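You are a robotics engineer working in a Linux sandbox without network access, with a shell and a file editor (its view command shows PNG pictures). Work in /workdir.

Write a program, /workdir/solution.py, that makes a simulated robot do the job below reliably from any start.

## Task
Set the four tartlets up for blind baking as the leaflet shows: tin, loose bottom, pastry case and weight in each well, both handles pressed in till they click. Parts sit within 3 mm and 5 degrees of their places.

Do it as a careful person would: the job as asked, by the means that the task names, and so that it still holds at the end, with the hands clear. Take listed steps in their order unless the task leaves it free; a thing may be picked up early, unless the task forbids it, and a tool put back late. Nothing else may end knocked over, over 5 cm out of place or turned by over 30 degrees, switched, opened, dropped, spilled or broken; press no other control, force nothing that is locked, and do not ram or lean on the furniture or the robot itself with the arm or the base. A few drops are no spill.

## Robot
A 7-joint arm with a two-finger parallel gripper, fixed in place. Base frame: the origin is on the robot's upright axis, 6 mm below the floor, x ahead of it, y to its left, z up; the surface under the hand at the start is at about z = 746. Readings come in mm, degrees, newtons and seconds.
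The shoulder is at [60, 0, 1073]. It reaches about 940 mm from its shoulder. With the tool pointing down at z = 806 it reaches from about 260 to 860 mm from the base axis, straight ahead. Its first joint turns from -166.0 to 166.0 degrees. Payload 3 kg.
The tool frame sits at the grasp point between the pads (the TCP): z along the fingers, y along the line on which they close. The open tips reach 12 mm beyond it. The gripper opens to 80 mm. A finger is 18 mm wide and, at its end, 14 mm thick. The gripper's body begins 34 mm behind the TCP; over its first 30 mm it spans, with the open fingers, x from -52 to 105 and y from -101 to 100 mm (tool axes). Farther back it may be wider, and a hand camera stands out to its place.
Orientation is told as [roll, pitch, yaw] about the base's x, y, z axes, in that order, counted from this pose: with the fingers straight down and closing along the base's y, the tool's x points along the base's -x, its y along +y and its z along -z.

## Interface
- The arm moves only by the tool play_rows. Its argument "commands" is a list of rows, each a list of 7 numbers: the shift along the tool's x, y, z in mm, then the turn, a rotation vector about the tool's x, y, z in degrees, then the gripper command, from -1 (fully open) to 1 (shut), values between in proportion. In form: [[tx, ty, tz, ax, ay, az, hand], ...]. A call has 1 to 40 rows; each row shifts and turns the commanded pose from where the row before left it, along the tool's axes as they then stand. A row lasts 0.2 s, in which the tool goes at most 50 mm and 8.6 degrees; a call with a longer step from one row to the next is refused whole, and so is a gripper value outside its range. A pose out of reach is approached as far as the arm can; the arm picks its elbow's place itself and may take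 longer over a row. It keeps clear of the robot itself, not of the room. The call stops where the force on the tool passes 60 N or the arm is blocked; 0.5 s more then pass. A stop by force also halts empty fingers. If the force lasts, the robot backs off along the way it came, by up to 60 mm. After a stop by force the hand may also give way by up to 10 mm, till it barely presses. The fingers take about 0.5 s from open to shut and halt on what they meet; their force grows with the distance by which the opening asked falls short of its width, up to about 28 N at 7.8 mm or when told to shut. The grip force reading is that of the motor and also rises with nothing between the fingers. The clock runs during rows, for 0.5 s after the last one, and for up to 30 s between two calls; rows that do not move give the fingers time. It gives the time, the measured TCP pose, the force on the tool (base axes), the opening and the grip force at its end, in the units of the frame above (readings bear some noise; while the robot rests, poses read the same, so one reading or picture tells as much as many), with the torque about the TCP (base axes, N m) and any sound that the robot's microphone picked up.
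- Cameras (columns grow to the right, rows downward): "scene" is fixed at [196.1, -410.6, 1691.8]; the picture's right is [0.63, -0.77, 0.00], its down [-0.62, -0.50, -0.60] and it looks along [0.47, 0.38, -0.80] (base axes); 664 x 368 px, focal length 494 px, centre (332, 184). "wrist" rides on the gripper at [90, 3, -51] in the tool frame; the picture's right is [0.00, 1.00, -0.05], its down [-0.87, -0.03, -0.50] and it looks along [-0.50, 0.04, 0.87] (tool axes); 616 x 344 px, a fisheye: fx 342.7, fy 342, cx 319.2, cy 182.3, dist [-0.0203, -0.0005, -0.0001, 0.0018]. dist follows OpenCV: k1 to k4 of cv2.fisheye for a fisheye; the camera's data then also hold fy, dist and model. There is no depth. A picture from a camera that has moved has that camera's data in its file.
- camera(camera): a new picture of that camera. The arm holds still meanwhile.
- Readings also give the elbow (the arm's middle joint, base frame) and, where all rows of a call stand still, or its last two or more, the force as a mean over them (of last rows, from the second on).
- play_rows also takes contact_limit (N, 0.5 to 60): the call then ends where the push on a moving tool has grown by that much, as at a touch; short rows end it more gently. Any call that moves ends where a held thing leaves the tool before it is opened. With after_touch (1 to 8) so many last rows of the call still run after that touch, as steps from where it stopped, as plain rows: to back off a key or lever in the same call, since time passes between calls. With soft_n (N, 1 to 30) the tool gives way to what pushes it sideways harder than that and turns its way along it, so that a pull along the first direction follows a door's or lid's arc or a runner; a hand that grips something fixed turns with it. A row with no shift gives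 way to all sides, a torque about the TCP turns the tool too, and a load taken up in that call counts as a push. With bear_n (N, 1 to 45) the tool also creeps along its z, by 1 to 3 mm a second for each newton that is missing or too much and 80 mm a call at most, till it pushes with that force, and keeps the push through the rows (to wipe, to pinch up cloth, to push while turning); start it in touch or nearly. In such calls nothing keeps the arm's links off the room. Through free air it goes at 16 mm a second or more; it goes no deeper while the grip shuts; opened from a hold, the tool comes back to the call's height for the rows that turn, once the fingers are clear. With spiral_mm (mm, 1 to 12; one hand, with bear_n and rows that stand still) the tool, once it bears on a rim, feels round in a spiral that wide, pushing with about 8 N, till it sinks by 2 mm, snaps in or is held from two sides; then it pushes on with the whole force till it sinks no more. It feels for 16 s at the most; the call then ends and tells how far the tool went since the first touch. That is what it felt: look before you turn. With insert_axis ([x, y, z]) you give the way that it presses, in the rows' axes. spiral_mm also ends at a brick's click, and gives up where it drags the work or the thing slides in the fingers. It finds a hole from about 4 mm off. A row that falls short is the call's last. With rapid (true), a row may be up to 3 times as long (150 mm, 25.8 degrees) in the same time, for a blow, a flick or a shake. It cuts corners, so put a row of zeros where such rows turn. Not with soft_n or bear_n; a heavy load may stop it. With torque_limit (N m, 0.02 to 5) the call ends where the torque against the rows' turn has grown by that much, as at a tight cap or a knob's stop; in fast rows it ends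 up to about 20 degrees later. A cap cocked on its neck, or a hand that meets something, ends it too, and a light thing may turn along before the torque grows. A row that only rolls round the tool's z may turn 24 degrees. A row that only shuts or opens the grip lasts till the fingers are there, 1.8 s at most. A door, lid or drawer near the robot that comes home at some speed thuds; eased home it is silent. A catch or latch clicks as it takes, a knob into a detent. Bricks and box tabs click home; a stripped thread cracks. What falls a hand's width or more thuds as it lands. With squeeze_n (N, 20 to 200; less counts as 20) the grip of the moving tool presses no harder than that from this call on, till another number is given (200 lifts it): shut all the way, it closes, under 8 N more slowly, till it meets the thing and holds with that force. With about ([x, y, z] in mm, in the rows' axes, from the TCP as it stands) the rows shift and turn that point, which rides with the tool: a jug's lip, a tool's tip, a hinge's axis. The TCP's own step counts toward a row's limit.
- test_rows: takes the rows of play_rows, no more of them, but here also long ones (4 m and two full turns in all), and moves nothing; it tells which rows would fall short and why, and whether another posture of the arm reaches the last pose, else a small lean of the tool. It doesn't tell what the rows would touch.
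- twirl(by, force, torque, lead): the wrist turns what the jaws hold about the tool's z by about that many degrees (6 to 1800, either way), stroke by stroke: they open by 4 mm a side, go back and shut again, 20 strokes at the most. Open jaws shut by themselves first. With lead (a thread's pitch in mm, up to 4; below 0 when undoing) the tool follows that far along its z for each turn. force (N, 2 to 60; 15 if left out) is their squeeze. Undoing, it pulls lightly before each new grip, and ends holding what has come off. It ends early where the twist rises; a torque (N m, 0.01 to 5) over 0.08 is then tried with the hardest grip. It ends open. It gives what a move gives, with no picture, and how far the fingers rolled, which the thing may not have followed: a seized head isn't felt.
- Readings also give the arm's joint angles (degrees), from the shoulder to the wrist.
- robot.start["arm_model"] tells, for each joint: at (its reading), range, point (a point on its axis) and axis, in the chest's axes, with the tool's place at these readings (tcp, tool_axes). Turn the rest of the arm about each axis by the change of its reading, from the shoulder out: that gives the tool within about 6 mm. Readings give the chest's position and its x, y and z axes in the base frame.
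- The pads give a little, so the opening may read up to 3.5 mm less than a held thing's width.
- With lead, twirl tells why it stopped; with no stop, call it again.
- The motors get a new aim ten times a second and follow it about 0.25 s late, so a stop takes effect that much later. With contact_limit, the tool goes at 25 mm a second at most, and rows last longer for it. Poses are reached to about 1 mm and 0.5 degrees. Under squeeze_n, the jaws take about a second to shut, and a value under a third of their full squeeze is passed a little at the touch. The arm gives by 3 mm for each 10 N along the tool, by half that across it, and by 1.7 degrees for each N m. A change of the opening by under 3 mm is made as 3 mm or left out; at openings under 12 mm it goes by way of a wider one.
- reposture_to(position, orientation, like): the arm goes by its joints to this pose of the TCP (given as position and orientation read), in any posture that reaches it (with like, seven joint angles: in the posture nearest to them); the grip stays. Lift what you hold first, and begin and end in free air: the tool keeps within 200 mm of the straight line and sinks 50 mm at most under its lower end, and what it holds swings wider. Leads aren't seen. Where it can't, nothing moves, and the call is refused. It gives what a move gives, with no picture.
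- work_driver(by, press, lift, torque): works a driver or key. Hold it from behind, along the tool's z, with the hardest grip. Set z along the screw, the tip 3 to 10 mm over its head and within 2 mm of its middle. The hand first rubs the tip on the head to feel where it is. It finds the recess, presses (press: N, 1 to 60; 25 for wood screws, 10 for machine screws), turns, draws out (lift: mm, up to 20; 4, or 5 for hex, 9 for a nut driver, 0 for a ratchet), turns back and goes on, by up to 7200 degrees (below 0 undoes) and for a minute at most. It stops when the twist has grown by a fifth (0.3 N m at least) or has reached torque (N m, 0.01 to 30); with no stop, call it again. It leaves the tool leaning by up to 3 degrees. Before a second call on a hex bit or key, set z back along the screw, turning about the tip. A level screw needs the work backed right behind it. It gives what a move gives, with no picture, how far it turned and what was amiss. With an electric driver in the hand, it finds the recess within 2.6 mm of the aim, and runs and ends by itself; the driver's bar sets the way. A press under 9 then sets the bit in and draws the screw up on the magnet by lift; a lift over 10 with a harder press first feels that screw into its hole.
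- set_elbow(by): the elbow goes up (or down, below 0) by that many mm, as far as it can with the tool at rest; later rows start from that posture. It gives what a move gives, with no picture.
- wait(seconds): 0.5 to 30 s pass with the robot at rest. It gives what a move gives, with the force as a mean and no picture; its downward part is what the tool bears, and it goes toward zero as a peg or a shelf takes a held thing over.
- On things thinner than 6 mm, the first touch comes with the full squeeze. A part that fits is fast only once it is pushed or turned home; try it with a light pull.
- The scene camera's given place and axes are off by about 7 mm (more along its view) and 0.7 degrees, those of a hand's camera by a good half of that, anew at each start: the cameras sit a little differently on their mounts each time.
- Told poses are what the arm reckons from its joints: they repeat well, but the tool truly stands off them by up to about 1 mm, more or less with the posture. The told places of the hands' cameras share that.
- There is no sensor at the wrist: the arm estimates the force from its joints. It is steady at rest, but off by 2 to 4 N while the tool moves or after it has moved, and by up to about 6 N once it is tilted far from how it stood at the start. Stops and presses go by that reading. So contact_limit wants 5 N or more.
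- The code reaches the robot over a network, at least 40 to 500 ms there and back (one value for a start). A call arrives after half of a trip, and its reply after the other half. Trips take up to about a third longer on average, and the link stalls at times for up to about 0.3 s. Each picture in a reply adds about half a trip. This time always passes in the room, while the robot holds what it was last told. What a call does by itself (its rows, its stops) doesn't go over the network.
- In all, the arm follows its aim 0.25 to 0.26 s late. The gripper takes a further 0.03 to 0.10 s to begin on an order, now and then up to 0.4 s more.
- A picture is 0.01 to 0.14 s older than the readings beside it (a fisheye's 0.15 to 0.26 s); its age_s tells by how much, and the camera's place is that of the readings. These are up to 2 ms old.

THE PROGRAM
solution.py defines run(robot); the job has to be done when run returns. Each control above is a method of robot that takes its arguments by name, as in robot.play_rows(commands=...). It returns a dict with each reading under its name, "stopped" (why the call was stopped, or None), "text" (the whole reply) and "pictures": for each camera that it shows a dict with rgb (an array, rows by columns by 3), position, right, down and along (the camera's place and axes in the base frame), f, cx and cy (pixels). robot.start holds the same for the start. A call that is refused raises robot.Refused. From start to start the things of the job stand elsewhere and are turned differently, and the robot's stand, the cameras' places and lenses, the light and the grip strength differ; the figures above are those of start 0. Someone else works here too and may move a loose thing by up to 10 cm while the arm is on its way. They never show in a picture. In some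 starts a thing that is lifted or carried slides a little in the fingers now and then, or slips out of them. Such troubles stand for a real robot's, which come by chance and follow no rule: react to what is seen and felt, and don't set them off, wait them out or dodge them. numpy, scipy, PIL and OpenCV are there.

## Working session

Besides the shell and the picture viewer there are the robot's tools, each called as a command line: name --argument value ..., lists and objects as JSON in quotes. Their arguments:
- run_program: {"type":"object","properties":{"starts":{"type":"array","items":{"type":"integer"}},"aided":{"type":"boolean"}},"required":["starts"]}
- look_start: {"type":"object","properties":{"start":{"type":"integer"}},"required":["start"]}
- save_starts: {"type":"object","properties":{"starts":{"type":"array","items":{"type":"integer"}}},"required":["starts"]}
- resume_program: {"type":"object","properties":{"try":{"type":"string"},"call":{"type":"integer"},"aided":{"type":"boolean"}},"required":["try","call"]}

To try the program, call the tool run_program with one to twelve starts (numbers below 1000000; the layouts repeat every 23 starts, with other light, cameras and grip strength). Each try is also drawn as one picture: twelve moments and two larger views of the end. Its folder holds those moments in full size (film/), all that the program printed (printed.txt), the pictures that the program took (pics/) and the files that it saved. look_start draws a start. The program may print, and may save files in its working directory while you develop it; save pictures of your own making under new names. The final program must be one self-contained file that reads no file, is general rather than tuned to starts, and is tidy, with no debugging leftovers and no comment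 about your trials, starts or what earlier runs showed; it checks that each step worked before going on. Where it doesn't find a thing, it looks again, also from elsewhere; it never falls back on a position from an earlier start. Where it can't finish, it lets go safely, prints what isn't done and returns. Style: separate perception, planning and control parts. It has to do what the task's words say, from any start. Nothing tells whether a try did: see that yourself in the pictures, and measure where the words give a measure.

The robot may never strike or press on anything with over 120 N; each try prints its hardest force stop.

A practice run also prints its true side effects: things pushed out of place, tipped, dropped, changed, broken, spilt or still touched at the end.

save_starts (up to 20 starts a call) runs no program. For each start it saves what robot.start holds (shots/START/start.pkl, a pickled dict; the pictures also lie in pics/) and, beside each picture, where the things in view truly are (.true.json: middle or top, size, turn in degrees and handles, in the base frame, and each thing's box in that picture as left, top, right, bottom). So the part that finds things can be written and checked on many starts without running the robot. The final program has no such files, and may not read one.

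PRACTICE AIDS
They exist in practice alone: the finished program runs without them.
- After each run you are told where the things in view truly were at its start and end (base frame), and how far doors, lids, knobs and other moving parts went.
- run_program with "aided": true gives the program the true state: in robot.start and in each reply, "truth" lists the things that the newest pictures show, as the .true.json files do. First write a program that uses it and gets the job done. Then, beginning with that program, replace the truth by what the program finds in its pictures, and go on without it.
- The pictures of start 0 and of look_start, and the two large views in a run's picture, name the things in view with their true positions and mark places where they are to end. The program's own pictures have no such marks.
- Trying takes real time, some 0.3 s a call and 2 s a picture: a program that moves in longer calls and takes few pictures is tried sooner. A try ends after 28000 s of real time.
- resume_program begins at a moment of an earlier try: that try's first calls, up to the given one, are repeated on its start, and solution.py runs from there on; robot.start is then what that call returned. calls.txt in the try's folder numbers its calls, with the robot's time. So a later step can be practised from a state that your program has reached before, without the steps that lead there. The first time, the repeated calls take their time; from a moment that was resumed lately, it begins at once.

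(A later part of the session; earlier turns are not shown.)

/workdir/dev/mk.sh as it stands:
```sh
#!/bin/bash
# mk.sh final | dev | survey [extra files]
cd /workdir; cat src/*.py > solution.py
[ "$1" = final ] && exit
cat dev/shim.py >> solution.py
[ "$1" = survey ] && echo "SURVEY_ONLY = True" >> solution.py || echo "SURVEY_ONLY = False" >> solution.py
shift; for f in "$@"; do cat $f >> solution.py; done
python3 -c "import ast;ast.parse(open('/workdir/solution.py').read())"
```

```bash
cd /workdir && cat src/d_vision.py src/f_clutter.py src/g_arm.py
```

```text
# ======================================================================================================
# Perception
# ======================================================================================================

class View:
    """A picture of the wrist camera. Mount corrects the camera's told pose; all views share it."""

    def __init__(self, picture, tool, opening, mount):
        axes = np.array([picture["right"], picture["down"], picture["along"]], float).T
        self.told = pose_of(picture["position"], Rotation.from_matrix(axes).as_matrix())
        self.tool, self.opening, self.mount = tool, opening, mount
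        self.focal = np.array([picture["f"], picture["fy"]])
        self.centre = np.array([picture["cx"], picture["cy"]])
        self.distortion = [*picture["dist"][::-1], 1.0]
        self.colours = cv2.GaussianBlur(np.float32(picture["rgb"]), (0, 0), 0.7)
        self.edges, self.brightness = edge_field(self.colours), np.median(self.colours)
        self.free = self.clear_of_fingers()

    def clear_of_fingers(self):
        free = np.ones(self.colours.shape[:2], np.uint8)
        for box in finger_boxes(self.opening):
            corners = apply(self.tool, list(itertools.product(*box.T)))
            cv2.fillConvexPoly(free, cv2.convexHull(np.int32(self.project(corners))), 0)
        return cv2.erode(free, np.ones((9, 9), np.uint8), borderValue=0)

    @property
    def pose(self):
        return self.told @ self.mount

    @property
    def eye(self):
        return self.pose[:3, 3]

    def project(self, points):
        local = apply(inverse(self.pose), points)
        sideways = np.hypot(local[..., :1], local[..., 1:2]) + 1e-9
        angle = np.minimum(np.arctan2(sideways, local[..., 2:]), 1.35)
        return local[..., :2] * (angle * np.polyval(self.distortion, angle ** 2) / sideways) * self.focal + self.centre

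    @staticmethod
    def sample(image, pixels, method=cv2.INTER_LINEAR):
        grid = np.float32(pixels).reshape(-1, pixels.shape[-2], 2) if pixels.size else np.zeros((1, 1, 2), np.float32)
        values = cv2.remap(image, grid, None, method).reshape(-1, *image.shape[2:])
        return values[:pixels.size // 2].reshape(pixels.shape[:-1] + image.shape[2:])

    def shows(self, points, hiding=()):
        """Which points are in the picture, and behind neither the fingers nor the hiding things."""
        seen = self.sample(self.free, self.project(points), cv2.INTER_NEAREST) > 0
        for thing in hiding:
            seen &= ~thing.kind.shape.hides(thing.pose, points, self.eye)
        return seen

    def edge_steps(self, pixels, normals, reach):
        """The strongest edges across short lines: how many pixels along they lie, and how clear they are (0 to 1)."""
        steps = np.arange(-np.ceil(reach) - 1, np.ceil(reach) + 1.1, 0.5)
        field = self.sample(self.edges, pixels[:, None] + normals[:, None] * steps[:, None], cv2.INTER_CUBIC)
        across, down = normals.T[:, :, None]
        profile = field[..., 0] * (across ** 2 - down ** 2) + field[..., 1] * 2 * across * down
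        before, here, after = profile[:, :-2], profile[:, 1:-1], profile[:, 2:]
        peaks = np.where((here > before) & (here >= after) & (here > 0), here, 0)
        places = steps[1:-1] + 0.25 * np.clip((after - before) / (np.abs(2 * here - before - after) + 1e-9), -1, 1)
        best = np.argsort(-peaks, 1)[:, :4]
        return np.take_along_axis(places, best, 1), clearness(np.take_along_axis(peaks, best, 1))


def edge_field(colours):
    """Each pixel's gradient, relative to the brightness round it, as a vector at twice its angle."""
    across, down = (cv2.Scharr(colours, -1, *order) / 32 for order in ((1, 0), (0, 1)))
    field = np.dstack([(across ** 2 - down ** 2).mean(-1), (2 * across * down).mean(-1)])
    brightness = cv2.GaussianBlur(colours.mean(-1), (0, 0), 6) + 15
    return field / (brightness * np.sqrt(np.linalg.norm(field, axis=-1) + 1e-9))[..., None]


def clear_edges(colours):
    field = edge_field(colours)
    return unit(field) * clearness(np.linalg.norm(field, axis=-1, keepdims=True) / 1.5)


def clearness(gradient):
    """From 0 for wood grain and noise to 1 for the edge of a thing."""
    return gradient ** 2 / (gradient ** 2 + 0.045 ** 2)


class EdgeMatches:
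    """The edges of a shape at a pose, each with the picture edges that lie within reach (mm) of it."""

    def __init__(self, shape, pose, views, reach, hiding=()):
        columns = []
        for view in views:
            points, tangents, outlines = shape.edges(pose, view.eye)
            seen = view.shows(points, hiding)
            points, sight = points[seen], points[seen] - view.eye
            normals = unit(np.cross(tangents[seen], sight))
            pixels = view.project(points)
            step = (view.project(points + 0.1 * normals) - pixels) / 0.1
            scale = np.linalg.norm(step, axis=1)
            offsets, weights = view.edge_steps(pixels, unit(step), 1 + reach * scale.max(initial=0))
            levers = -np.hstack([normals @ view.pose[:3, :3], np.radians(np.cross(sight, normals)) @ view.pose[:3, :3]])
            columns.append((points, normals, outlines[seen], offsets / scale[:, None], weights,
                            np.hypot(0.55 / scale, 0.45), levers))
        (self.points, self.normals, self.outlines, self.offsets, self.weights, self.noise,
         self.camera_levers) = map(np.concatenate, zip(*columns))
        self.reach = reach

    def levers(self, frame):
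        """How far each edge moves for each mm and degree that the shape moves along and about a frame's axes."""
        normals = self.normals @ frame[:3, :3]
        return np.hstack([normals, np.radians(np.cross(apply(inverse(frame), self.points), normals))])

    def solve(self, levers, spread, moved):
        """The move that lays the edges onto the pictures' edges, and the support that they then have."""
        move, stiffness = np.zeros(len(spread)), 8 / np.square(spread)
        for slack in self.reach * np.array([0.6, 0.5, 0.4, 0.3, 0.2, 0.12, 0.06, 0, 0]):
            variance = self.noise ** 2 + slack ** 2
            pull = self.weights * np.exp(-0.5 * (self.offsets - (levers @ move)[:, None]) ** 2 / variance[:, None])
            total = pull.sum(1) + 1e-9
            weighted = levers.T * total / (total + 0.3) / variance
            move = np.linalg.solve(weighted @ levers + np.diag(stiffness),
                                   weighted @ ((pull * self.offsets).sum(1) / total) - stiffness * moved)
        shares = np.where(self.outlines, 1.0, 0.5)
        return move, shares @ pull.max(1) / (shares.sum() + 3)


def small_move(move):
    return pose_of(move[:3], turn(move[3:6]))


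def fit_pose(shape, pose, views, spread, reaches=(5, 2), hiding=(), frame=None):
    """Fits a shape's edges to the pictures; gives the pose and its support.

    Spread tells how far the pose may be off, along and about the frame's axes (the shape's own, unless given).
    Six more numbers tell the same of the camera's mount, which is then fitted too.
    """
    frame = pose @ pose_of(shape.middle) if frame is None else frame
    moved, support = np.zeros(len(spread)), 0.0
    for reach in reaches:
        matches = EdgeMatches(shape, pose, views, reach, hiding)
        levers = np.hstack([matches.levers(frame), matches.camera_levers])[:, :len(spread)]
        move, support = matches.solve(levers, spread, moved)
        change = frame @ small_move(move) @ inverse(frame)
        pose, frame, moved = change @ pose, change @ frame, moved + move
        if len(spread) > 6:
            views[0].mount[:] = views[0].mount @ small_move(move[6:])
    return pose, support


class Plane:
    """A grid of points on a level plane, onto which pictures are laid to be seen from straight above."""

    def __init__(self, frame, low, high, height, cell):
        x, y = np.meshgrid(np.arange(low[0], high[0], cell), np.arange(low[1], high[1], cell))
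        self.local, self.cell = np.dstack([x, y, np.full(x.shape, height)]), cell
        self.points = apply(frame, self.local)

    def colours(self, view):
        """The picture on the plane, and a weight that is 0 where it isn't seen and grows with the view's steepness."""
        pixels = view.project(self.points)
        steepness = np.maximum(unit(view.eye - self.points)[..., 2], 0) ** 4
        return view.sample(view.colours, pixels), view.sample(view.free, pixels, cv2.INTER_NEAREST) * steepness

    def mean(self, views, measure):
        """The mean over the views of what measure makes of their colours."""
        total, weights = 0, 0.03
        for view in views:
            colours, weight = self.colours(view)
            total, weights = total + np.atleast_3d(measure(colours)) * weight[..., None], weights + weight[..., None]
        return np.float32(total / weights)

    def match(self, field, points, tangents, blur):
        """How well an outline fits the edge field, for each place of its origin."""
        half = int(np.abs(points[:, :2]).max() / self.cell + 3 * blur / self.cell) + 2
        kernel = np.zeros((2 * half + 1, 2 * half + 1, 2), np.float32)
        columns, rows = np.int32(np.round(points[:, :2] / self.cell)).T + half
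        along, across = tangents[:, :2].T
        np.add.at(kernel, (rows, columns), np.stack([across ** 2 - along ** 2, -2 * along * across], -1) / len(points))
        kernel = cv2.GaussianBlur(kernel, (0, 0), blur / self.cell)
        return sum(cv2.filter2D(field[..., k], -1, kernel[..., k], borderType=cv2.BORDER_CONSTANT) for k in (0, 1))

    def peaks(self, scores, least, apart):
        """The places (row, column) that score best in their surroundings, the best first."""
        found = np.argwhere((scores == ndimage.maximum_filter(scores, int(2 * apart / self.cell))) & (scores > least))
        return sorted(map(tuple, found), key=lambda place: -scores[place])


class Tray:
    """The tray with its slots, and the ground round it."""

    LEVEL, SLIDING = [10, 10, 10, 0.02, 0.02, 5], [3, 3, 0.02, 0.02, 0.02, 2]
    MOUNT = [4, 4, 6, 0.6, 0.6, 0.6]
    LEAST_SUPPORT = 0.3

    def __init__(self, pose, forms, support):
        self.pose, self.board, self.forms, self.support, self.shape = pose, pose, forms, support, make_tray(forms)
        places = [*zip(forms, WELLS), *(("", (0, y)) for y in HANDLE_SIDES)]
        self.slots = [Slot(kind, place) for kind in KINDS for form, place in places if form == kind.form]

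    @classmethod
    def find(cls, views, rough_height):
        plane = Plane(np.eye(4), (300, -560), (1000, 560), rough_height, 2.0)
        field, plain = plane.mean(views, clear_edges), make_tray(["round"] * len(WELLS))
        guesses = []
        for angle in range(-90, 90, 4):
            points, tangents, _ = plain.edges(turned([0, 0, angle]), 1e4 * Z)
            scores = plane.match(field, points, tangents, 3.0)
            best = np.unravel_index(scores.argmax(), scores.shape)
            guesses.append((scores[best], pose_of(plane.points[best], turn([0, 0, angle]))))
        pose = max(guesses, key=lambda guess: guess[0])[1]
        pose, _ = max((fit_pose(plain, shifted(pose, lift * Z), views, cls.LEVEL, (10, 6, 3)) for lift in (-12, 0, 12)),
                      key=lambda result: result[1])
        forms = [max(CORNERS, key=lambda form: fit_pose(Shape(make_well(form, place)), pose, views, [0.5] * 6, [2])[1])
                 for place in WELLS]
        pose, support = fit_pose(make_tray(forms), pose, views, cls.LEVEL)
        return cls(pose, forms, support)

    def calibrate(self, views):
        """Fits the camera's mount together with the tray's pose; the views have to come from several sides."""
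        self.pose, self.support = fit_pose(self.shape, self.pose, views, self.LEVEL + self.MOUNT, (12, 8, 5, 3, 2, 1.5))
        self.board = self.pose

    def seat(self, slot):
        return self.pose @ pose_of([*slot.place, slot.kind.seat])

    def is_under(self, points, margin=0):
        return (np.abs(apply(inverse(self.pose), points)[..., :2]) < PLATE_HALF + margin).all(-1)

    def ground(self, points, margin=0):
        """The height of the table, the board or the tray under points."""
        flat = apply(inverse(self.board), points)[..., :2]
        on_board = ((flat > BOARD_LOW - margin) & (flat < BOARD_HIGH + margin)).all(-1)
        return self.board[2, 3] + np.where(self.is_under(points, margin), 0, np.where(on_board, BOARD_TOP, TABLE_TOP))

    def resting_pose(self, shape, axes, point, lift=0.0):
        """The pose of a shape that has its middle over a point and just touches the ground."""
        pose = pose_of(point - axes @ shape.middle, axes)
        cloud = apply(pose, shape.cloud)
        return shifted(pose, ((self.ground(cloud) - cloud[:, 2]).max() + lift) * Z)


def find_clutter(tray, views, parts):
    """Points on whatever else stands on the table: the places that no view shows to be empty.

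    A place is empty where plain table top is seen through it. Other backgrounds tell nothing. Glass and thin
    rods hardly show, so whatever has a foot is given a least height.
    """
    plane = Plane(tray.board, TABLE_LOW + 15, TABLE_HIGH - 15, TABLE_TOP, 2.0)
    x, y = plane.local[..., 0], plane.local[..., 1]
    bare = (x < BOARD_LOW[0] - 20) | (np.abs(y) > BOARD_HIGH[1] + 20)
    grid = np.stack(np.meshgrid(x[0, ::7], y[::7, 0], TABLE_TOP + np.arange(15, 310, 14), indexing="ij"), -1)
    shown, empty = np.zeros(grid.shape[:3]), np.zeros(grid.shape[:3])
    part_points = apply(inverse(tray.board), np.vstack([part.cloud for part in parts] + [tray.board[:3, 3]]))
    for view in views:
        eye = apply(inverse(tray.board), view.eye)
        part_cells, cells = (((eye + (points - eye) * (TABLE_TOP - eye[2]) / np.minimum(points[..., 2:] - eye[2], -1)
                               - plane.local[0, 0])[..., :2] / plane.cell) for points in (part_points, grid))
        colours, weight = plane.colours(view)
        telling = np.uint8(bare & (weight > 0.03))
        for cell in np.int32(part_cells[::5]):
            cv2.circle(telling, cell, 8, 0, -1)
        strength = np.linalg.norm(edge_field(colours), axis=-1)
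        grain = np.median(strength[weight >= min(0.03, weight.max())])
        edges = (strength > 0.012 + 2.5 * grain) * telling
        _, labels, stats, _ = cv2.connectedComponentsWithStats(edges)
        plain = (stats[labels, cv2.CC_STAT_AREA] < 20) | (edges == 0)
        covered = cv2.distanceTransform(np.uint8(plain), cv2.DIST_L2, 5) < 32
        covered = cv2.distanceTransform(np.uint8(covered), cv2.DIST_L2, 5) > 26
        shown += view.sample(telling, cells, cv2.INTER_NEAREST)
        empty += view.sample(telling * ~covered, cells, cv2.INTER_NEAREST)
    filled = empty <= 0.25 * shown
    feet = (filled & (shown >= 2))[..., :3].all(-1)
    labels, _ = ndimage.label(feet)
    slender = np.bincount(labels.ravel())[labels] < 14
    filled |= grid[..., 2] < TABLE_TOP + np.where(slender, 215, 125)[..., None]
    filled[..., 0] = feet
    for level in range(1, filled.shape[2]):
        filled[..., level] &= ndimage.binary_dilation(filled[..., level - 1] & feet, np.ones((3, 3)))
    return apply(tray.board, grid[filled & ~ndimage.binary_erosion(filled)])


# ======================================================================================================
# Planning
# ======================================================================================================

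BLOCKED = 1000.0


def shortage(room, least, ample):
    """The cost of having only so much room: 0 where it is ample, 1 at the least, BLOCKED below that."""
    return BLOCKED + least - room if room < least else max(0.0, (ample - room) / (ample - least)) ** 2


class ArmModel:
    """Tells where the arm's links lie for a pose of the tool, with the elbow up."""

    def __init__(self, start):
        model = start["arm_model"]
        points, axes = np.array(model["point"]), np.array(model["axis"])
        to_tool = model["tcp"] - points[5]
        self.shoulder = start["chest position"] + points[1]
        self.upper_arm, self.forearm = np.linalg.norm(points[[3, 4]] - points[[1, 3]], axis=1)
        self.hand_length, self.wrist_offset = to_tool @ axes[6], np.linalg.norm(np.cross(to_tool, axes[6]))
        self.crook = angle_between(points[4] - points[3], axes[4])
        self.roll_middle, self.roll_play = np.mean(model["range"][6]), np.ptp(model["range"][6]) / 2

    def posture(self, tool):
        """The links as (start, end, radius), and a cost that grows as the arm nears its limits."""
        along = tool[:3, 2]
        knuckle = tool[:3, 3] - self.hand_length * along
        side = outward = unit(knuckle - self.shoulder)
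        for _ in range(5):
            offset = unit(side - (side @ along) * along)
            wrist = knuckle - self.wrist_offset * offset
            span, line = np.linalg.norm(wrist - self.shoulder), unit(wrist - self.shoulder)
            hinge = unit(np.array([-line[1], line[0], 0]))
            cosine = (self.upper_arm ** 2 + span ** 2 - self.forearm ** 2) / (2 * self.upper_arm * span)
            elbow = self.shoulder + self.upper_arm * turn(-np.degrees(np.arccos(np.clip(cosine, -1, 1))) * hinge) @ line
            forward = turn(self.crook * hinge) @ unit(wrist - elbow)
            bend = 90 - angle_between(along, np.cross(hinge, forward))
            side = forward + max(0.0, 0.6 - bend / 50) * outward  # A wrist that straightens doesn't flip over.
        roll = wrapped(heading([-offset @ tool[:3, 0], offset @ tool[:3, 1]]) - self.roll_middle)
        cost = (3 * shortage(self.upper_arm + self.forearm - span, 3, 20) + 8 * shortage(bend, -20, 30)
                + shortage(self.roll_play - abs(roll), 8, 25))
        across = np.cross(along, offset)
        links = [(self.shoulder, elbow, 60), (elbow - 50 * hinge, elbow + 50 * hinge, 60),
                 (wrist - self.forearm * forward, wrist, 60), (wrist - 70 * across, wrist + 70 * across, 55),
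                 (wrist, knuckle, 55), (knuckle + 90 * along, knuckle - 40 * along, 55)]
        return links, cost
```

```bash
cd /workdir && cat src/h_room.py src/i_plan.py; cat dev/sub.py dev/lg.py dev/resume.py
```

```text
def box_distance(points, boxes):
    """The least distance between points and boxes; it is below 0 where a point is inside one."""
    beyond = np.abs(points[:, None] - boxes.mean(1)) - np.ptp(boxes, axis=1) / 2
    deepest = beyond.max(-1).min(initial=999)
    return deepest if deepest < 0 else np.sqrt(np.square(np.maximum(beyond, 0)).sum(-1).min(initial=1e6))


def link_distance(points, links):
    least = 999
    for start, end, radius in links:
        share = np.clip((points - start) @ (end - start) / np.square(end - start).sum(), 0, 1)
        squares = np.square(points - start - np.outer(share, end - start)).sum(1)
        least = min(least, np.sqrt(squares.min(initial=1e6)) - radius)
    return least


def box_points(boxes, count):
    """Points along those edges of boxes that run in y."""
    return np.array([point for low, high in boxes for point in itertools.product(
        (low[0], high[0]), np.linspace(low[1], high[1], count), (low[2], high[2]))])


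class Room:
    """All that the robot has to keep clear of. It rates poses and paths by the room that they leave."""

    HAND_POINTS = box_points(HAND_BOXES, 15)
    PEG = Solid(rings([(-PEDESTAL_HEIGHT, 10), (0, 10)])).cloud

    def __init__(self, arm_model, tray, clutter, pedestals, parts):
        self.arm_model, self.tray, self.clutter = arm_model, tray, clutter
        pegs = [*pedestals, *apply(tray.board, [(x, y, BOARD_TOP + PEDESTAL_HEIGHT) for x, y in STANDS])]
        self.low = np.vstack([apply(tray.pose, solid.cloud) for solid in tray.shape.solids[1:]]
                             + [self.PEG + top for top in pegs] + [part.cloud for part in parts])
        leaflet = [(LEAFLET_FOOT + LEAFLET_LEAN * z, y, z) for z in np.linspace(TABLE_TOP, LEAFLET_TOP, 28)
                   for y in np.linspace(-LEAFLET_HALF, LEAFLET_HALF, 30)]
        sill = [(TABLE_HIGH[0], y, z) for y in range(-600, 601, 20) for z in (70, 100, 130)]
        self.high = apply(tray.board, leaflet + sill)
        self.hub = tray.board @ pose_of([-90, 0, 230], FINGERS_DOWN)

    def height_over_ground(self, points):
        return (points[:, 2] - self.tray.ground(points, 2)).min()

    def tip_room(self, tool, boxes):
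        """How far boxes in the tool's frame are from the nearest thing, and from the ground."""
        near = apply(inverse(tool), self.low[np.square(self.low - tool[:3, 3]).sum(1) < 120 ** 2])
        near = near[((near > boxes.min((0, 1)) - 20) & (near < boxes.max((0, 1)) + 20)).all(1)]
        return box_distance(near, boxes), self.height_over_ground(apply(tool, box_points(boxes, 2)))

    def cost(self, tool, opening, load=(), ample=5):
        """How tight a pose is. Load holds boxes round what is carried; ample is the room wanted for the fingers."""
        links, cost = self.arm_model.posture(tool)
        if cost >= BLOCKED:
            return cost
        tips, palm = np.array([*finger_boxes(opening), *load]), apply(tool, [0, 0, -50])
        low, high, clutter = (apply(inverse(tool), points[np.square(points - palm).sum(1) < reach ** 2])
                              for points, reach in ((self.low[::3], 145), (self.high, 165), (self.clutter, 200)))
        beside, under = self.tip_room(tool, tips)
        hand_room = min(box_distance(low[low[:, 2] < -18], HAND_BOXES), link_distance(self.low[::20], links[2:]),
                        self.height_over_ground(apply(tool, self.HAND_POINTS)))
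        leaflet_room, clutter_room = (min(box_distance(near, np.vstack([tips, HAND_BOXES])), link_distance(points, links))
                                      for near, points in ((high, self.high), (clutter, self.clutter)))
        return (cost + 4 * shortage(beside, 0, ample) + shortage(under, 0.5, ample / 2) + 3 * shortage(hand_room, 2, 15)
                + 8 * shortage(leaflet_room, 0, 25) + 40 * max(0.0, 1 - clutter_room / 60) ** 3)

    def path(self, start, end, opening, load=()):
        """The poses along the best way between two poses, or None."""
        best, best_cost = None, np.inf
        middle = apply(inverse(self.tray.board), (start[:3, 3] + end[:3, 3]) / 2)
        ways = itertools.product((0, 20, 45, 90, 160, 260, 360), (None, -70), (False, True))
        for cost, lift, lane, long_way in sorted(((lift / 25 + 2 * bool(lane) + 8 * long_way, lift, lane, long_way)
                                                  for lift, lane, long_way in ways), key=lambda way: way[0]):
            height = min(start[2, 3], end[2, 3]) + lift
            top_start, top_end = (shifted(pose, max(0, height - pose[2, 3]) * Z) for pose in (start, end))
            bow = (lane - middle[0] if lane else 0) * self.tray.board[:3, 0]
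            poses = [*poses_between(start, top_start, 25, 8), *sweep(top_start, top_end, bow, long_way),
                     *poses_between(top_end, end, 25, 8)]
            poses = [pose for pose in poses if min(max(gap_between(pose, other)) for other in (start, end)) > 1] + [end]
            for pose in poses[:-1]:
                if cost >= best_cost:
                    break
                step = self.cost(pose, opening, load, 20)
                cost += step if step < BLOCKED else np.inf
            if cost < best_cost:
                best, best_cost = poses, cost
        return best

    def route(self, start, end, opening, load=()):
        """A path, if need be by way of a roomy place over the tray; or None."""
        if direct := self.path(start, end, opening, load):
            return direct
        there, onward = self.path(start, self.hub, opening, load), self.path(self.hub, end, opening, load)
        return there and onward and [*there, *onward]


def lean_and_twist(pose):
    """A tool's axes as a lean from the vertical (a rotation vector) after a turn about the vertical."""
    lean = swing(-Z, pose[:3, 2])
    return lean, heading(-(turn(-lean) @ pose[:3, 0]))


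def sweep(start, end, bow, long_way):
    """Poses along a bowed line after start up to end, between which the tool's lean and twist change evenly."""
    (lean, twist), (end_lean, end_twist) = lean_and_twist(start), lean_and_twist(end)
    spin = wrapped(end_twist - twist)
    spin -= long_way * np.copysign(360, spin)
    length = np.hypot(gap_between(start, end)[0], 2.5 * np.linalg.norm(bow))
    count = int(max(length / 30, np.linalg.norm([*(end_lean - lean), spin]) / 7.5)) + 1
    return [pose_of(start[:3, 3] + s * (end[:3, 3] - start[:3, 3]) + np.sin(np.pi * s) * bow,
                    turn(lean + s * (end_lean - lean)) @ turn((twist + s * spin) * Z) @ FINGERS_DOWN)
            for s in np.arange(1, count + 1) / count]


class Grip(NamedTuple):
    """A way to hold a part: the tool's pose in the part's frame, and the part's width there."""
    pose: np.ndarray
    width: float
    cost: float


class Plan(NamedTuple):
    """How to take a part: the grip, the hand's opening and the tool's pose. The cost includes putting it down."""
    cost: float
    grip: Grip
    opening: float
    pick: np.ndarray


@functools.cache
def grips_for(kind, final):
    """The ways to hold a part, the best first. For its final move a handle is held by a leg, to be stood up."""
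    def grip(point, axes, depth, cost):
        """The pads meet the part at a point, so deep beyond the TCP."""
        pose = pose_of(point - depth * axes[:, 2], axes)
        x, y, z = apply(inverse(pose), kind.shape.cloud).T
        return Grip(pose, 2 * np.abs(y[(np.abs(x) < 8) & (np.abs(y) < 40) & (z < 12)]).max(), cost)

    if kind.family == "handle":
        flat = np.array([Z, -X, -Y]).T
        grips = [grip([leg, 0, 27], turn(tilt * X) @ flat, 7.5, abs(tilt - 25) / 5 + 3 * (not final))
                 for leg in LEG_SPACING for tilt in (20, 25)]
        if not final:
            grips += [grip([leg, 0, 25], turn(tilt * X) @ flat @ turn(spin * Z), 7.5, 4)
                      for leg in LEG_SPACING for tilt in (0, 20, 35, -20, -35, -50) for spin in (0, 180)]
            grips += [grip([slide, 0, 49], turn(pitch * Z) @ flat @ turn(spin * Z), 6, (abs(slide) + abs(pitch)) / 10)
                      for slide in (0, -15, 15) for pitch in (0, -20, 20, -40, 40) for spin in (-90, 90)]
    else:
        height, depth = {"tin": (18.2, 4), "bottom": (0.75, 8), "case": (19.7, 6.5), "weight": (30, 2)}[kind.family]
        pitches = range(-50, 51, 10) if final else [*range(-90, 91, 10), -155, -130, 130, 155]
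        skews, rolls = {0: 0}, (0,) if final else (0, -10, 10)
        if kind.period and kind.family == "weight":
            skews = dict.fromkeys(range(0, 90, 15), 0)
        elif kind.period and not final:
            skews = {0: 0, 45: 4, -10: 3, 10: 3, -22: 7, 22: 7, -35: 6, 35: 6}
        grips = [grip(height * Z, turn(skew * Z) @ turn(roll * X) @ turn(pitch * Y) @ FINGERS_DOWN, depth,
                      cost + abs(pitch / 10) ** 1.3 + abs(roll) / 2)
                 for pitch in pitches for roll in rolls for skew, cost in skews.items()]
    return sorted(grips, key=lambda grip: grip.cost)


def release_opening(width):
    return width + (5 if width > 30 else 9)


class Planner:
    """Chooses grips, places to put things down and places to look from. Goals are given as (pose, cost)."""

    HOVER = 45.0

    def __init__(self, room):
        self.room = room

    @staticmethod
    def above(tool, height):
        """The tool drawn back upwards, square to the line on which the fingers close."""
        return shifted(tool, height * unit(Z - tool[2, 1] * tool[:3, 1]))

    def posture_cost(self, tool):
        """How awkward a pose is for the arm, whatever stands round it."""
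        lean = angle_between(tool[:3, 2], -Z)
        return BLOCKED if lean > 75 else (lean / 50) ** 2 + 4 * tool[2, 1] ** 2 + self.room.arm_model.posture(tool)[1] / 2

    def stance_cost(self, tool, opening, limit=BLOCKED):
        """The cost of coming down to a pose."""
        cost = 0.0
        for height, share in ((0, 1), (12, 0.3), (self.HOVER, 0.3)):
            if cost < limit:
                step = self.room.cost(self.above(tool, height), opening)
                cost += step if step >= BLOCKED else share * step
        return cost

    def least_rise(self, tool, openings, rises, room):
        """The first of some heights over a pose at which the fingers have room to open and close, or None."""
        boxes = np.vstack([finger_boxes(opening) for opening in openings])
        return next((rise for rise in rises if min(self.room.tip_room(self.above(tool, rise), boxes)) > room), None)

    def picks(self, part, grip, start, failed, limit):
        """The ways to take a part with a grip, as (cost, opening, the tool's pose). Failed poses are avoided."""
        for lowest in (part.pose @ symmetry @ grip.pose for symmetry in part.kind.turns(15)):
            base = grip.cost + gap_between(start, lowest)[1] / 400 + self.posture_cost(lowest)
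            base += 8 * sum(max(gap_between(lowest, pose)) < 12 for pose in failed)
            for spare, cost in ((15, base), (8, base + 1.5), (4.5, base + 5)):
                opening = min(80.0, grip.width + spare)
                rise = self.least_rise(lowest, (opening, grip.width), (0, 1, 2.5, 4), 0.6) if cost < limit else None
                if rise is not None:
                    tool = self.above(lowest, rise)
                    cost += 1.5 * rise + self.stance_cost(tool, opening, limit - cost)
                    if cost < limit:
                        limit = min(limit, cost + 1)
                        yield cost, opening, tool

    def places(self, kind, grip, goals, limit=BLOCKED):
        """The ways to let a part go as low over a goal as the fingers have room, as (cost, goal, the tool's pose)."""
        opening, drops = release_opening(grip.width), np.arange(1.0, 30 if kind.family == "bottom" else 9, 1.5)
        for goal, cost in sorted(goals, key=lambda goal: goal[1]):
            lowest = goal @ grip.pose
            cost += self.posture_cost(lowest) if cost < limit else 0
            if cost < limit and (drop := self.least_rise(lowest, (opening, grip.width - 3), drops, 1.2)):
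                tool = self.above(lowest, drop)
                cost += self.stance_cost(tool, opening, limit - cost)
                if cost < limit:
                    limit = min(limit, cost + 1)
                    yield cost, goal, tool

    def plan(self, part, goals, final, start, failed=()):
        """The cheapest way to bring a part to one of the goals, or None. A later grip has to be clearly better."""
        best, limit, least_goal = None, BLOCKED, min((cost for _, cost in goals), default=BLOCKED)
        for grip in grips_for(part.kind, final):
            if grip.cost + least_goal + 2 > limit:
                break
            picks = list(self.picks(part, grip, start, failed, limit - least_goal - 2))
            places = self.places(part.kind, grip, goals, limit - min((pick[0] for pick in picks), default=BLOCKED))
            for (place_cost, _, place), (pick_cost, opening, pick) in itertools.product(places, picks):
                cost = pick_cost + place_cost + gap_between(pick, place)[1] / 200
                if cost < limit:
                    best, limit = Plan(cost, grip, opening, pick), cost
        return best

    def parking_goals(self, kind, pedestals):
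        """Where to put a part so that it is easily taken again: on one of the pedestals, or on a free patch of board."""
        def crowding(point):
            return -min(level_distance(self.room.low, point).min(), 70) + level_distance(point, tray.pose[:3, 3]) / 12

        tray = self.room.tray
        if kind.family == "bottom":
            return [(pose_of(top, turn(spin * Z)), 0) for top in pedestals for spin in range(0, 360, 30)]
        point = min(apply(tray.board, [(-137, y, 0) for y in range(-280, 281, 20)]), key=crowding)
        if kind.family == "handle":
            ways = [(turn(spin * Z) @ turn((90 + tilt) * X), tilt / 4) for spin in range(0, 360, 30) for tilt in (0, 25)]
        else:
            spins = [turn(spin * Z) for spin in range(0, 360, 45)]
            tilts = [0 * X] + [tilt * spin @ X for spin in spins for tilt in (15, 30, 45, 90)]
            ways = [(spin @ turn(tilt), np.linalg.norm(tilt) / 4) for spin in spins for tilt in tilts]
        return [(tray.resting_pose(kind.shape, tray.board[:3, :3] @ axes, point), cost) for axes, cost in ways]

    def viewpoint(self, camera, target, offset, start, opening, twists):
        """A pose at which the camera sees a target from about an offset (in the board's axes); or None."""
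        axes, options = self.room.tray.board[:3, :3], []
        inward = unit((self.room.arm_model.shoulder - target) * [1, 1, 0])
        for twist, back, up in itertools.product(twists, (0, -60, 50, 100, 180, 260), (0, 80, 200)):
            tool = aimed(camera, target + axes @ offset + back * inward + up * Z, target, heading(axes[:, 0]) + twist)
            cost = (abs(back) + up) / 40 + gap_between(start, tool)[1] / 100 + self.posture_cost(tool)
            options.append((cost + self.room.cost(tool, opening, ample=30), tool))
        cost, tool = min(options, key=lambda option: option[0])
        return tool if cost < 40 else None


def aimed(camera, eye, target, twist=0):
    """The tool's pose that puts the camera (its pose in the tool's frame) at eye, with a target clear of the fingers."""
    axes = turn(twist * Z) @ FINGERS_DOWN
    axes = turn(swing(axes @ camera[:3, :3] @ [0, -0.08, 1], np.subtract(target, eye))) @ axes
    return pose_of(eye - axes @ camera[:3, 3], axes)
def sub(f,a,b):
    import glob
    f=glob.glob('/workdir/src/'+f+'*.py')[0] if len(f)==1 else f
    s=open(f).read(); assert s.count(a)==1,(f,a,s.count(a)); open(f,'w').write(s.replace(a,b))
from ds import *
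KN={k.name:k for k in KINDS}
class Log:
    def __init__(s,run):
        d=glob.glob(f'/workdir/runs/{run}')[0]; s.L=pickle.load(open(d+'/log.pkl','rb')); s.mount=s.L['states'][-1]['mount'].copy() if s.L['states'] else np.eye(4); s.c={}
        s.states=s.L['states']; s.start=s.L['start']; s.n=len(s.L['pics'])
        if s.states: s.tray=Tray(*s.states[0]['tray'],1)
    def v(s,i):
        if i not in s.c:
            p,tool,op,truth=s.L['pics'][i]; p=dict(p); p['rgb']=cv2.imdecode(p['rgb'],1); v=View(p,tool,op,s.mount); v.rgb=p['rgb']; v.truth=truth; v.n=i; s.c[i]=v
        return s.c[i]
    def parts(s,st): return [Thing(KN[n],p,q) for n,p,q in st['parts']]
    def at(s,i): return [st for st in s.states if st['npic']<=i][-1]
def save(name,ims,cols):
    ims=list(ims)
    while len(ims)%cols: ims.append(np.zeros_like(ims[0]))
    cv2.imwrite('/workdir/v/'+name+'.png',np.vstack([np.hstack(ims[i:i+cols]) for i in range(0,len(ims),cols)])[...,::-1])
def finder(L,st=None):
    F=Finder(L.tray,[L.v(i) for i in range(17,23)])
    if st: L.tray.pose=st['tray'][0]
    if L.states[0].get('grey') is not None: F.grey=L.states[0]['grey']
    return F
def th(L,t):
    if t is None: return 'None'
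    p=inverse(L.tray.board)@t.pose; return f"<{t.kind.name} {apply(p,t.kind.shape.middle).round(1)} tilt {angle_between(p[:3,2],Z):.1f} yaw {heading(p[:3,0]):.1f} s{t.support:.2f}>"
# resume.py RUN PIC [STATE_PIC]: writes dev/_state.py (state as of the last plan at or before picture PIC+1) and prints the call number of picture PIC
from lg import *
import base64,zlib
run,pic=sys.argv[1],int(sys.argv[2]); L=Log(run); st=L.at(pic+1)
calls=[int(l.split()[0]) for l in open(glob.glob(f'/workdir/runs/{run}')[0]+'/calls.txt') if 'camera' in l]
grey=st.get('grey'); grey=Finder(L.tray,[L.v(i) for i in range(17,23)]).grey if grey is None else grey
blob=base64.b64encode(zlib.compress(pickle.dumps((st,{k:v for k,v in L.start.items() if k!='truth'},grey)))).decode()
open('_state.py','w').write(f'''
import base64,zlib
_ST,_START,_GREY=pickle.loads(zlib.decompress(base64.b64decode("{blob}")))
class _Proxy:
    def __init__(s,r):
        s.r=r; s.start={{**_START,**r.wait(seconds=0.5)}}; s.start['pictures']=r.camera(camera='wrist')['pictures']
    def __getattr__(s,k): return getattr(s.r,k)
def _restore(b):
    b.arm.mount[:]=_ST['mount']; b.tray=Tray(*_ST['tray'],1); b.clutter=_ST['clutter']; b.pedestals=_ST['ped']
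    b.finder=Finder.__new__(Finder); b.finder.tray=b.tray; b.finder.grey=_GREY
    b.parts=[Thing([k for k in KINDS if k.name==n][0],p,q) for n,p,q in _ST['parts']]
    b.tray.board=_ST.get('board',b.tray.pose)
    if 'experiment' in globals(): experiment(_S['job'])
Bench.survey=_restore
_run2=run
def run(robot): _run2(_Proxy(robot))
''')
print('call',calls[pic-1-(len(calls)>=L.n)*0],'state',st['tag'],st['npic'])
```

```bash
cd /workdir && dev/mk.sh dev && wc -l solution.py
```

```text
1788 solution.py
```

run_program --starts '[118,119,123,127,131,115]' --aided true

```text
start 118: the program ran to its end; ended at 672 s after 423 calls; force stops 0; side effects: none; picture: runs/013_start118/film.png
truly, at the start (base frame, mm): round tartlet tin middle [615.0, 294.0, 770.0], turned 9.0 degrees; round tin bottom middle [627.0, 388.0, 773.0], turned 113.0 degrees; round pastry case middle [817.0, -18.0, 770.0], turned 119.0 degrees; round pie weight middle [695.0, -147.0, 778.0], turned -112.0 degrees; square tartlet tin middle [735.0, 407.0, 770.0], turned 45.0 degrees; square tin bottom middle [602.0, 469.0, 773.0], turned -81.0 degrees; square pastry case middle [721.0, 317.0, 770.0], turned 48.0 degrees; square pie weight middle [727.0, -241.0, 778.0], turned -100.0 degrees; square tartlet tin middle [739.0, 539.0, 766.0], turned 140.0 degrees; square tin bottom middle [535.0, 371.0, 773.0], turned 78.0 degrees; square pastry case middle [880.0, -229.0, 770.0], turned -167.0 degrees; square pie weight middle [564.0, -144.0, 778.0], turned 26.0 degrees; round tartlet tin middle [855.0, -156.0, 770.0], turned 99.0 degrees; round tin bottom middle [555.0, 273.0, 773.0], turned 103.0 degrees; round pastry case middle [732.0, -23.0, 770.0], turned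 106.0 degrees; round pie weight middle [519.0, 103.0, 778.0], turned 19.0 degrees
truly, at the end (base frame, mm): round tartlet tin middle [723.0, 176.0, 777.0], turned 5.0 degrees; round pastry case middle [722.0, 177.0, 781.0], turned 125.0 degrees; round pie weight middle [723.0, 176.0, 791.0], turned -115.0 degrees; square tartlet tin middle [647.0, 161.0, 777.0], turned 11.0 degrees; square pastry case middle [738.0, 101.0, 781.0], turned 12.0 degrees; square pie weight middle [647.0, 161.0, 791.0], turned -78.0 degrees; square tartlet tin middle [739.0, 100.0, 777.0], turned 11.0 degrees; square pastry case middle [646.0, 161.0, 781.0], turned 102.0 degrees; square pie weight middle [739.0, 100.0, 791.0], turned 13.0 degrees; round tartlet tin middle [663.0, 85.0, 777.0], turned 110.0 degrees; round pastry case middle [662.0, 85.0, 781.0], turned 103.0 degrees; round pie weight middle [663.0, 85.0, 791.0], turned 16.0 degrees; rack handle middle [713.0, 33.0, 795.0], turned -78.0 degrees; rack handle middle [672.0, 229.0, 795.0], turned 102.0 degrees; tartlet rack middle [693.0, 131.0, 770.0], turned -78.0 degrees; tartlet board middle [658.0, 124.0, 760.0], turned -78.0 degrees
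114 pics cpu 227 [] Done.

start 119: the program ran to its end; ended at 707 s after 460 calls; force stops 0; side effects: none; picture: runs/013_start119/film.png
truly, at the start (base frame, mm): round tartlet tin middle [625.0, -500.0, 762.0], turned 170.0 degrees; round tin bottom middle [595.0, 52.0, 765.0], turned 107.0 degrees; round pastry case middle [788.0, 123.0, 763.0], turned -92.0 degrees; round pie weight middle [697.0, -502.0, 770.0], turned -17.0 degrees; square tartlet tin middle [768.0, -316.0, 762.0], turned -6.0 degrees; square tin bottom middle [685.0, 232.0, 765.0], turned 63.0 degrees; square pastry case middle [762.0, 45.0, 763.0], turned -158.0 degrees; square pie weight middle [661.0, -395.0, 770.0], turned -36.0 degrees; square tartlet tin middle [834.0, 282.0, 757.0], turned 51.0 degrees; square tin bottom middle [688.0, 132.0, 765.0], turned 81.0 degrees; square pastry case middle [675.0, 36.0, 763.0], turned -89.0 degrees; square pie weight middle [527.0, -66.0, 770.0], turned 74.0 degrees; round tartlet tin middle [817.0, -441.0, 762.0], turned -104.0 degrees; round tin bottom middle [591.0, 133.0, 765.0], turned 103.0 degrees; round pastry case middle [693.0, -287.0, 763.0], turned -162.0 degrees; round pie weight middle [484.0, -294.0, 764.0], turned 57.0 degrees
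truly, at the end (base frame, mm): round tartlet tin middle [739.0, -87.0, 769.0], turned 168.0 degrees; round pastry case middle [738.0, -86.0, 773.0], turned -92.0 degrees; round pie weight middle [738.0, -87.0, 784.0], turned -48.0 degrees; square tartlet tin middle [738.0, -165.0, 769.0], turned -1.0 degrees; square pastry case middle [737.0, -165.0, 773.0], turned 179.0 degrees; square pie weight middle [738.0, -165.0, 784.0], turned -1.0 degrees; square tartlet tin middle [660.0, -86.0, 769.0], turned 89.0 degrees; square pastry case middle [660.0, -85.0, 773.0], turned -91.0 degrees; square pie weight middle [660.0, -87.0, 784.0], turned 89.0 degrees; round tartlet tin middle [659.0, -164.0, 769.0], turned -169.0 degrees; round pastry case middle [659.0, -163.0, 773.0], turned -163.0 degrees; round pie weight middle [659.0, -164.0, 784.0], turned -8.0 degrees; rack handle middle [700.0, -25.0, 787.0], turned 89.0 degrees; rack handle middle [698.0, -225.0, 787.0], turned -91.0 degrees; tartlet rack middle [699.0, -125.0, 762.0], turned -91.0 degrees; tartlet board middle [664.0, -125.0, 752.0], turned -91.0 degrees
119 pics cpu 111 ['arm stopped in row 3: the held thing left '] Done.

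start 123: the program ran to its end; ended at 581 s after 379 calls; force stops 0; side effects: none; picture: runs/013_start123/film.png
truly, at the start (base frame, mm): round tartlet tin middle [788.0, 107.0, 753.0], turned -51.0 degrees; round tin bottom middle [703.0, 137.0, 756.0], turned -104.0 degrees; round pastry case middle [689.0, 47.0, 754.0], turned -95.0 degrees; round pie weight middle [537.0, -434.0, 762.0], turned 8.0 degrees; square tartlet tin middle [722.0, -329.0, 753.0], turned 169.0 degrees; square tin bottom middle [712.0, 218.0, 756.0], turned 104.0 degrees; square pastry case middle [768.0, 19.0, 754.0], turned 125.0 degrees; square pie weight middle [597.0, -351.0, 762.0], turned -136.0 degrees; square tartlet tin middle [820.0, 250.0, 753.0], turned 174.0 degrees; square tin bottom middle [591.0, 60.0, 756.0], turned -102.0 degrees; square pastry case middle [652.0, -295.0, 754.0], turned -31.0 degrees; square pie weight middle [508.0, 35.0, 762.0], turned -69.0 degrees; round tartlet tin middle [730.0, -416.0, 753.0], turned -143.0 degrees; round tin bottom middle [609.0, 148.0, 756.0], turned -91.0 degrees; round pastry case middle [674.0, -508.0, 754.0], turned 68.0 degrees; round pie weight middle [416.0, -377.0, 750.0], turned -162.0 degrees
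truly, at the end (base frame, mm): round tartlet tin middle [722.0, -95.0, 760.0], turned -103.0 degrees; round pastry case middle [722.0, -96.0, 764.0], turned -89.0 degrees; round pie weight middle [634.0, -162.0, 775.0], turned 0.0 degrees; square tartlet tin middle [712.0, -172.0, 760.0], turned 172.0 degrees; square pastry case middle [645.0, -85.0, 764.0], turned 171.0 degrees; square pie weight middle [712.0, -173.0, 775.0], turned -98.0 degrees; square tartlet tin middle [644.0, -84.0, 760.0], turned -9.0 degrees; square pastry case middle [711.0, -172.0, 764.0], turned -8.0 degrees; square pie weight middle [646.0, -84.0, 775.0], turned -98.0 degrees; round tartlet tin middle [635.0, -161.0, 760.0], turned -152.0 degrees; round pastry case middle [635.0, -162.0, 764.0], turned 59.0 degrees; round pie weight middle [722.0, -96.0, 775.0], turned -155.0 degrees; rack handle middle [693.0, -29.0, 779.0], turned -98.0 degrees; rack handle middle [664.0, -227.0, 779.0], turned -98.0 degrees; tartlet rack middle [678.0, -128.0, 753.0], turned -98.0 degrees; tartlet board middle [643.0, -123.0, 744.0], turned -98.0 degrees
100 pics cpu 64 ["round case wasn't gripped."] Done.

start 127: the program ran to its end; ended at 746 s after 463 calls; force stops 0; side effects: none; picture: runs/013_start127/film.png
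truly, at the start (base frame, mm): round tartlet tin middle [662.0, 95.0, 757.0], turned 9.0 degrees; round tin bottom middle [671.0, 200.0, 760.0], turned 90.0 degrees; round pastry case middle [784.0, -239.0, 758.0], turned 129.0 degrees; round pie weight middle [769.0, -438.0, 766.0], turned -127.0 degrees; square tartlet tin middle [772.0, 317.0, 757.0], turned 134.0 degrees; square tin bottom middle [591.0, 106.0, 760.0], turned -103.0 degrees; square pastry case middle [873.0, -305.0, 755.0], turned -43.0 degrees; square pie weight middle [658.0, -456.0, 766.0], turned 151.0 degrees; square tartlet tin middle [837.0, -375.0, 757.0], turned -25.0 degrees; square tin bottom middle [580.0, 188.0, 760.0], turned -63.0 degrees; square pastry case middle [781.0, 139.0, 758.0], turned -111.0 degrees; square pie weight middle [576.0, -154.0, 766.0], turned 137.0 degrees; round tartlet tin middle [804.0, 207.0, 757.0], turned -64.0 degrees; round tin bottom middle [663.0, 292.0, 760.0], turned -111.0 degrees; round pastry case middle [683.0, -220.0, 758.0], turned 53.0 degrees; round pie weight middle [509.0, -152.0, 759.0], turned 175.0 degrees
truly, at the end (base frame, mm): round tartlet tin middle [751.0, -17.0, 764.0], turned 14.0 degrees; round pastry case middle [750.0, -16.0, 768.0], turned 135.0 degrees; round pie weight middle [751.0, -15.0, 779.0], turned -138.0 degrees; square tartlet tin middle [673.0, -24.0, 764.0], turned 95.0 degrees; square pastry case middle [674.0, -24.0, 768.0], turned -175.0 degrees; square pie weight middle [756.0, -94.0, 779.0], turned -175.0 degrees; square tartlet tin middle [756.0, -95.0, 764.0], turned -85.0 degrees; square pastry case middle [756.0, -95.0, 768.0], turned -86.0 degrees; square pie weight middle [673.0, -22.0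, 779.0], turned 96.0 degrees; round tartlet tin middle [678.0, -99.0, 764.0], turned -30.0 degrees; round pastry case middle [678.0, -100.0, 768.0], turned 60.0 degrees; round pie weight middle [678.0, -100.0, 779.0], turned 123.0 degrees; rack handle middle [706.0, 42.0, 783.0], turned 95.0 degrees; rack handle middle [722.0, -158.0, 783.0], turned -85.0 degrees; tartlet rack middle [714.0, -58.0, 757.0], turned -85.0 degrees; tartlet board middle [681.0, -62.0, 748.0], turned -85.0 degrees
128 pics cpu 288 ['arm stopped in row 8: the held thing left ', 'handle slipped out.'] Done.

start 131: the program ran to its end; ended at 1622 s after 924 calls; force stops 0; side effects: none; picture: runs/013_start131/film.png
truly, at the start (base frame, mm): round tartlet tin middle [656.0, -114.0, 756.0], turned -90.0 degrees; round tin bottom middle [619.0, 348.0, 759.0], turned 101.0 degrees; round pastry case middle [724.0, -112.0, 757.0], turned 53.0 degrees; round pie weight middle [600.0, -182.0, 764.0], turned 83.0 degrees; square tartlet tin middle [784.0, 254.0, 756.0], turned 125.0 degrees; square tin bottom middle [726.0, 425.0, 759.0], turned -82.0 degrees; square pastry case middle [731.0, -206.0, 757.0], turned -18.0 degrees; square pie weight middle [662.0, -290.0, 764.0], turned -54.0 degrees; square tartlet tin middle [691.0, 241.0, 756.0], turned 6.0 degrees; square tin bottom middle [713.0, 337.0, 759.0], turned 58.0 degrees; square pastry case middle [762.0, -304.0, 757.0], turned 107.0 degrees; square pie weight middle [515.0, 5.0, 764.0], turned -21.0 degrees; round tartlet tin middle [785.0, 329.0, 756.0], turned 73.0 degrees; round tin bottom middle [616.0, 260.0, 759.0], turned -109.0 degrees; round pastry case middle [839.0, 424.0, 757.0],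 turned -56.0 degrees; round pie weight middle [447.0, -307.0, 758.0], turned 25.0 degrees
truly, at the end (base frame, mm): round tartlet tin middle [652.0, 43.0, 763.0], turned -82.0 degrees; round pastry case middle [654.0, 43.0, 767.0], turned 47.0 degrees; round pie weight middle [545.0, -25.0, 764.0], turned 77.0 degrees; square tartlet tin middle [729.0, 32.0, 763.0], turned 173.0 degrees; square pastry case middle [524.0, -184.0, 757.0], turned -7.0 degrees; square pie weight middle [576.0, 315.0, 764.0], turned -97.0 degrees; square tartlet tin middle [663.0, 119.0, 763.0], turned -8.0 degrees; square tin bottom middle [728.0, 31.0, 756.0], turned 79.0 degrees; square pastry case middle [663.0, 121.0, 767.0], turned 82.0 degrees; square pie weight middle [532.0, -124.0, 764.0], turned -6.0 degrees; round tartlet tin middle [742.0, 110.0, 763.0], turned 101.0 degrees; round tin bottom middle [742.0, 110.0, 756.0], turned -70.0 degrees; round pastry case middle [567.0, 23.0, 757.0], turned -128.0 degrees; round pie weight middle [571.0, 194.0, 764.0], turned -51.0 degrees; rack handle middle [683.0, -22.0, 781.0], turned -98.0 degrees; rack handle middle [569.0, 95.0, 754.0], turned -7.0 degrees
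329 pics cpu 681 ['square bottom slipped out.', "square bottom wasn't gripped.", "square bottom wasn't gripped.", "square bottom wasn't gripped.", 'e is no room to take the square bottom.'] Not done: round tin not in place; round bottom not in place; round bottom not in place; round case not in place; round case not in place; round weight not in place; round weight not in place; square t

start 115: the program ran to its end; ended at 889 s after 529 calls; force stops 0; side effects: tt case3 broken; picture: runs/013_start115/film.png
truly, at the start (base frame, mm): round tartlet tin middle [825.0, 218.0, 767.0], turned 5.0 degrees; round tin bottom middle [750.0, 387.0, 770.0], turned -96.0 degrees; round pastry case middle [725.0, -166.0, 768.0], turned 136.0 degrees; round pie weight middle [598.0, -328.0, 776.0], turned 150.0 degrees; square tartlet tin middle [655.0, -147.0, 767.0], turned -141.0 degrees; square tin bottom middle [636.0, 315.0, 770.0], turned -79.0 degrees; square pastry case middle [794.0, 279.0, 768.0], turned -56.0 degrees; square pie weight middle [668.0, -210.0, 776.0], turned 115.0 degrees; square tartlet tin middle [729.0, 223.0, 767.0], turned 33.0 degrees; square tin bottom middle [628.0, 227.0, 770.0], turned -117.0 degrees; square pastry case middle [735.0, -365.0, 768.0], turned 23.0 degrees; square pie weight middle [470.0, -14.0, 764.0], turned 99.0 degrees; round tartlet tin middle [731.0, -275.0, 767.0], turned -135.0 degrees; round tin bottom middle [733.0, 299.0, 770.0], turned -90.0 degrees; round pastry case middle [826.0, 377.0, 768.0], turned -171.0 degrees; round pie weight middle [530.0, 99.0, 776.0], turned 177.0 degrees
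truly, at the end (base frame, mm): round tartlet tin middle [755.0, 70.0, 774.0], turned -20.0 degrees; round pastry case middle [665.0, 5.0, 778.0], turned 142.0 degrees; round pie weight middle [756.0, 69.0, 789.0], turned 156.0 degrees; square tartlet tin middle [743.0, -8.0, 774.0], turned -99.0 degrees; square pastry case middle [677.0, 81.0, 778.0], turned -10.0 degrees; square pie weight middle [742.0, -8.0, 789.0], turned 81.0 degrees; square tartlet tin middle [678.0, 81.0, 774.0], turned -9.0 degrees; square pastry case middle [742.0, -7.0, 778.0], turned -9.0 degrees; square pie weight middle [677.0, 81.0, 789.0], turned 81.0 degrees; round tartlet tin middle [665.0, 4.0, 774.0], turned -144.0 degrees; round pastry case middle [755.0, 70.0, 778.0], turned 45.0 degrees; round pie weight middle [665.0, 4.0, 789.0], turned -178.0 degrees; rack handle middle [726.0, 136.0, 793.0], turned 81.0 degrees; rack handle middle [695.0, -62.0, 793.0], turned -99.0 degrees; tartlet board middle [676.0, 42.0, 758.0], turned -99.0 degrees; tartlet rack middle [710.0, 37.0, 767.0], turned -99.0 degrees
148 pics cpu 181 ["square bottom wasn't gripped.", 'square case slipped out.', 'round case slipped out.', "handle doesn't go in."] Done.
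```

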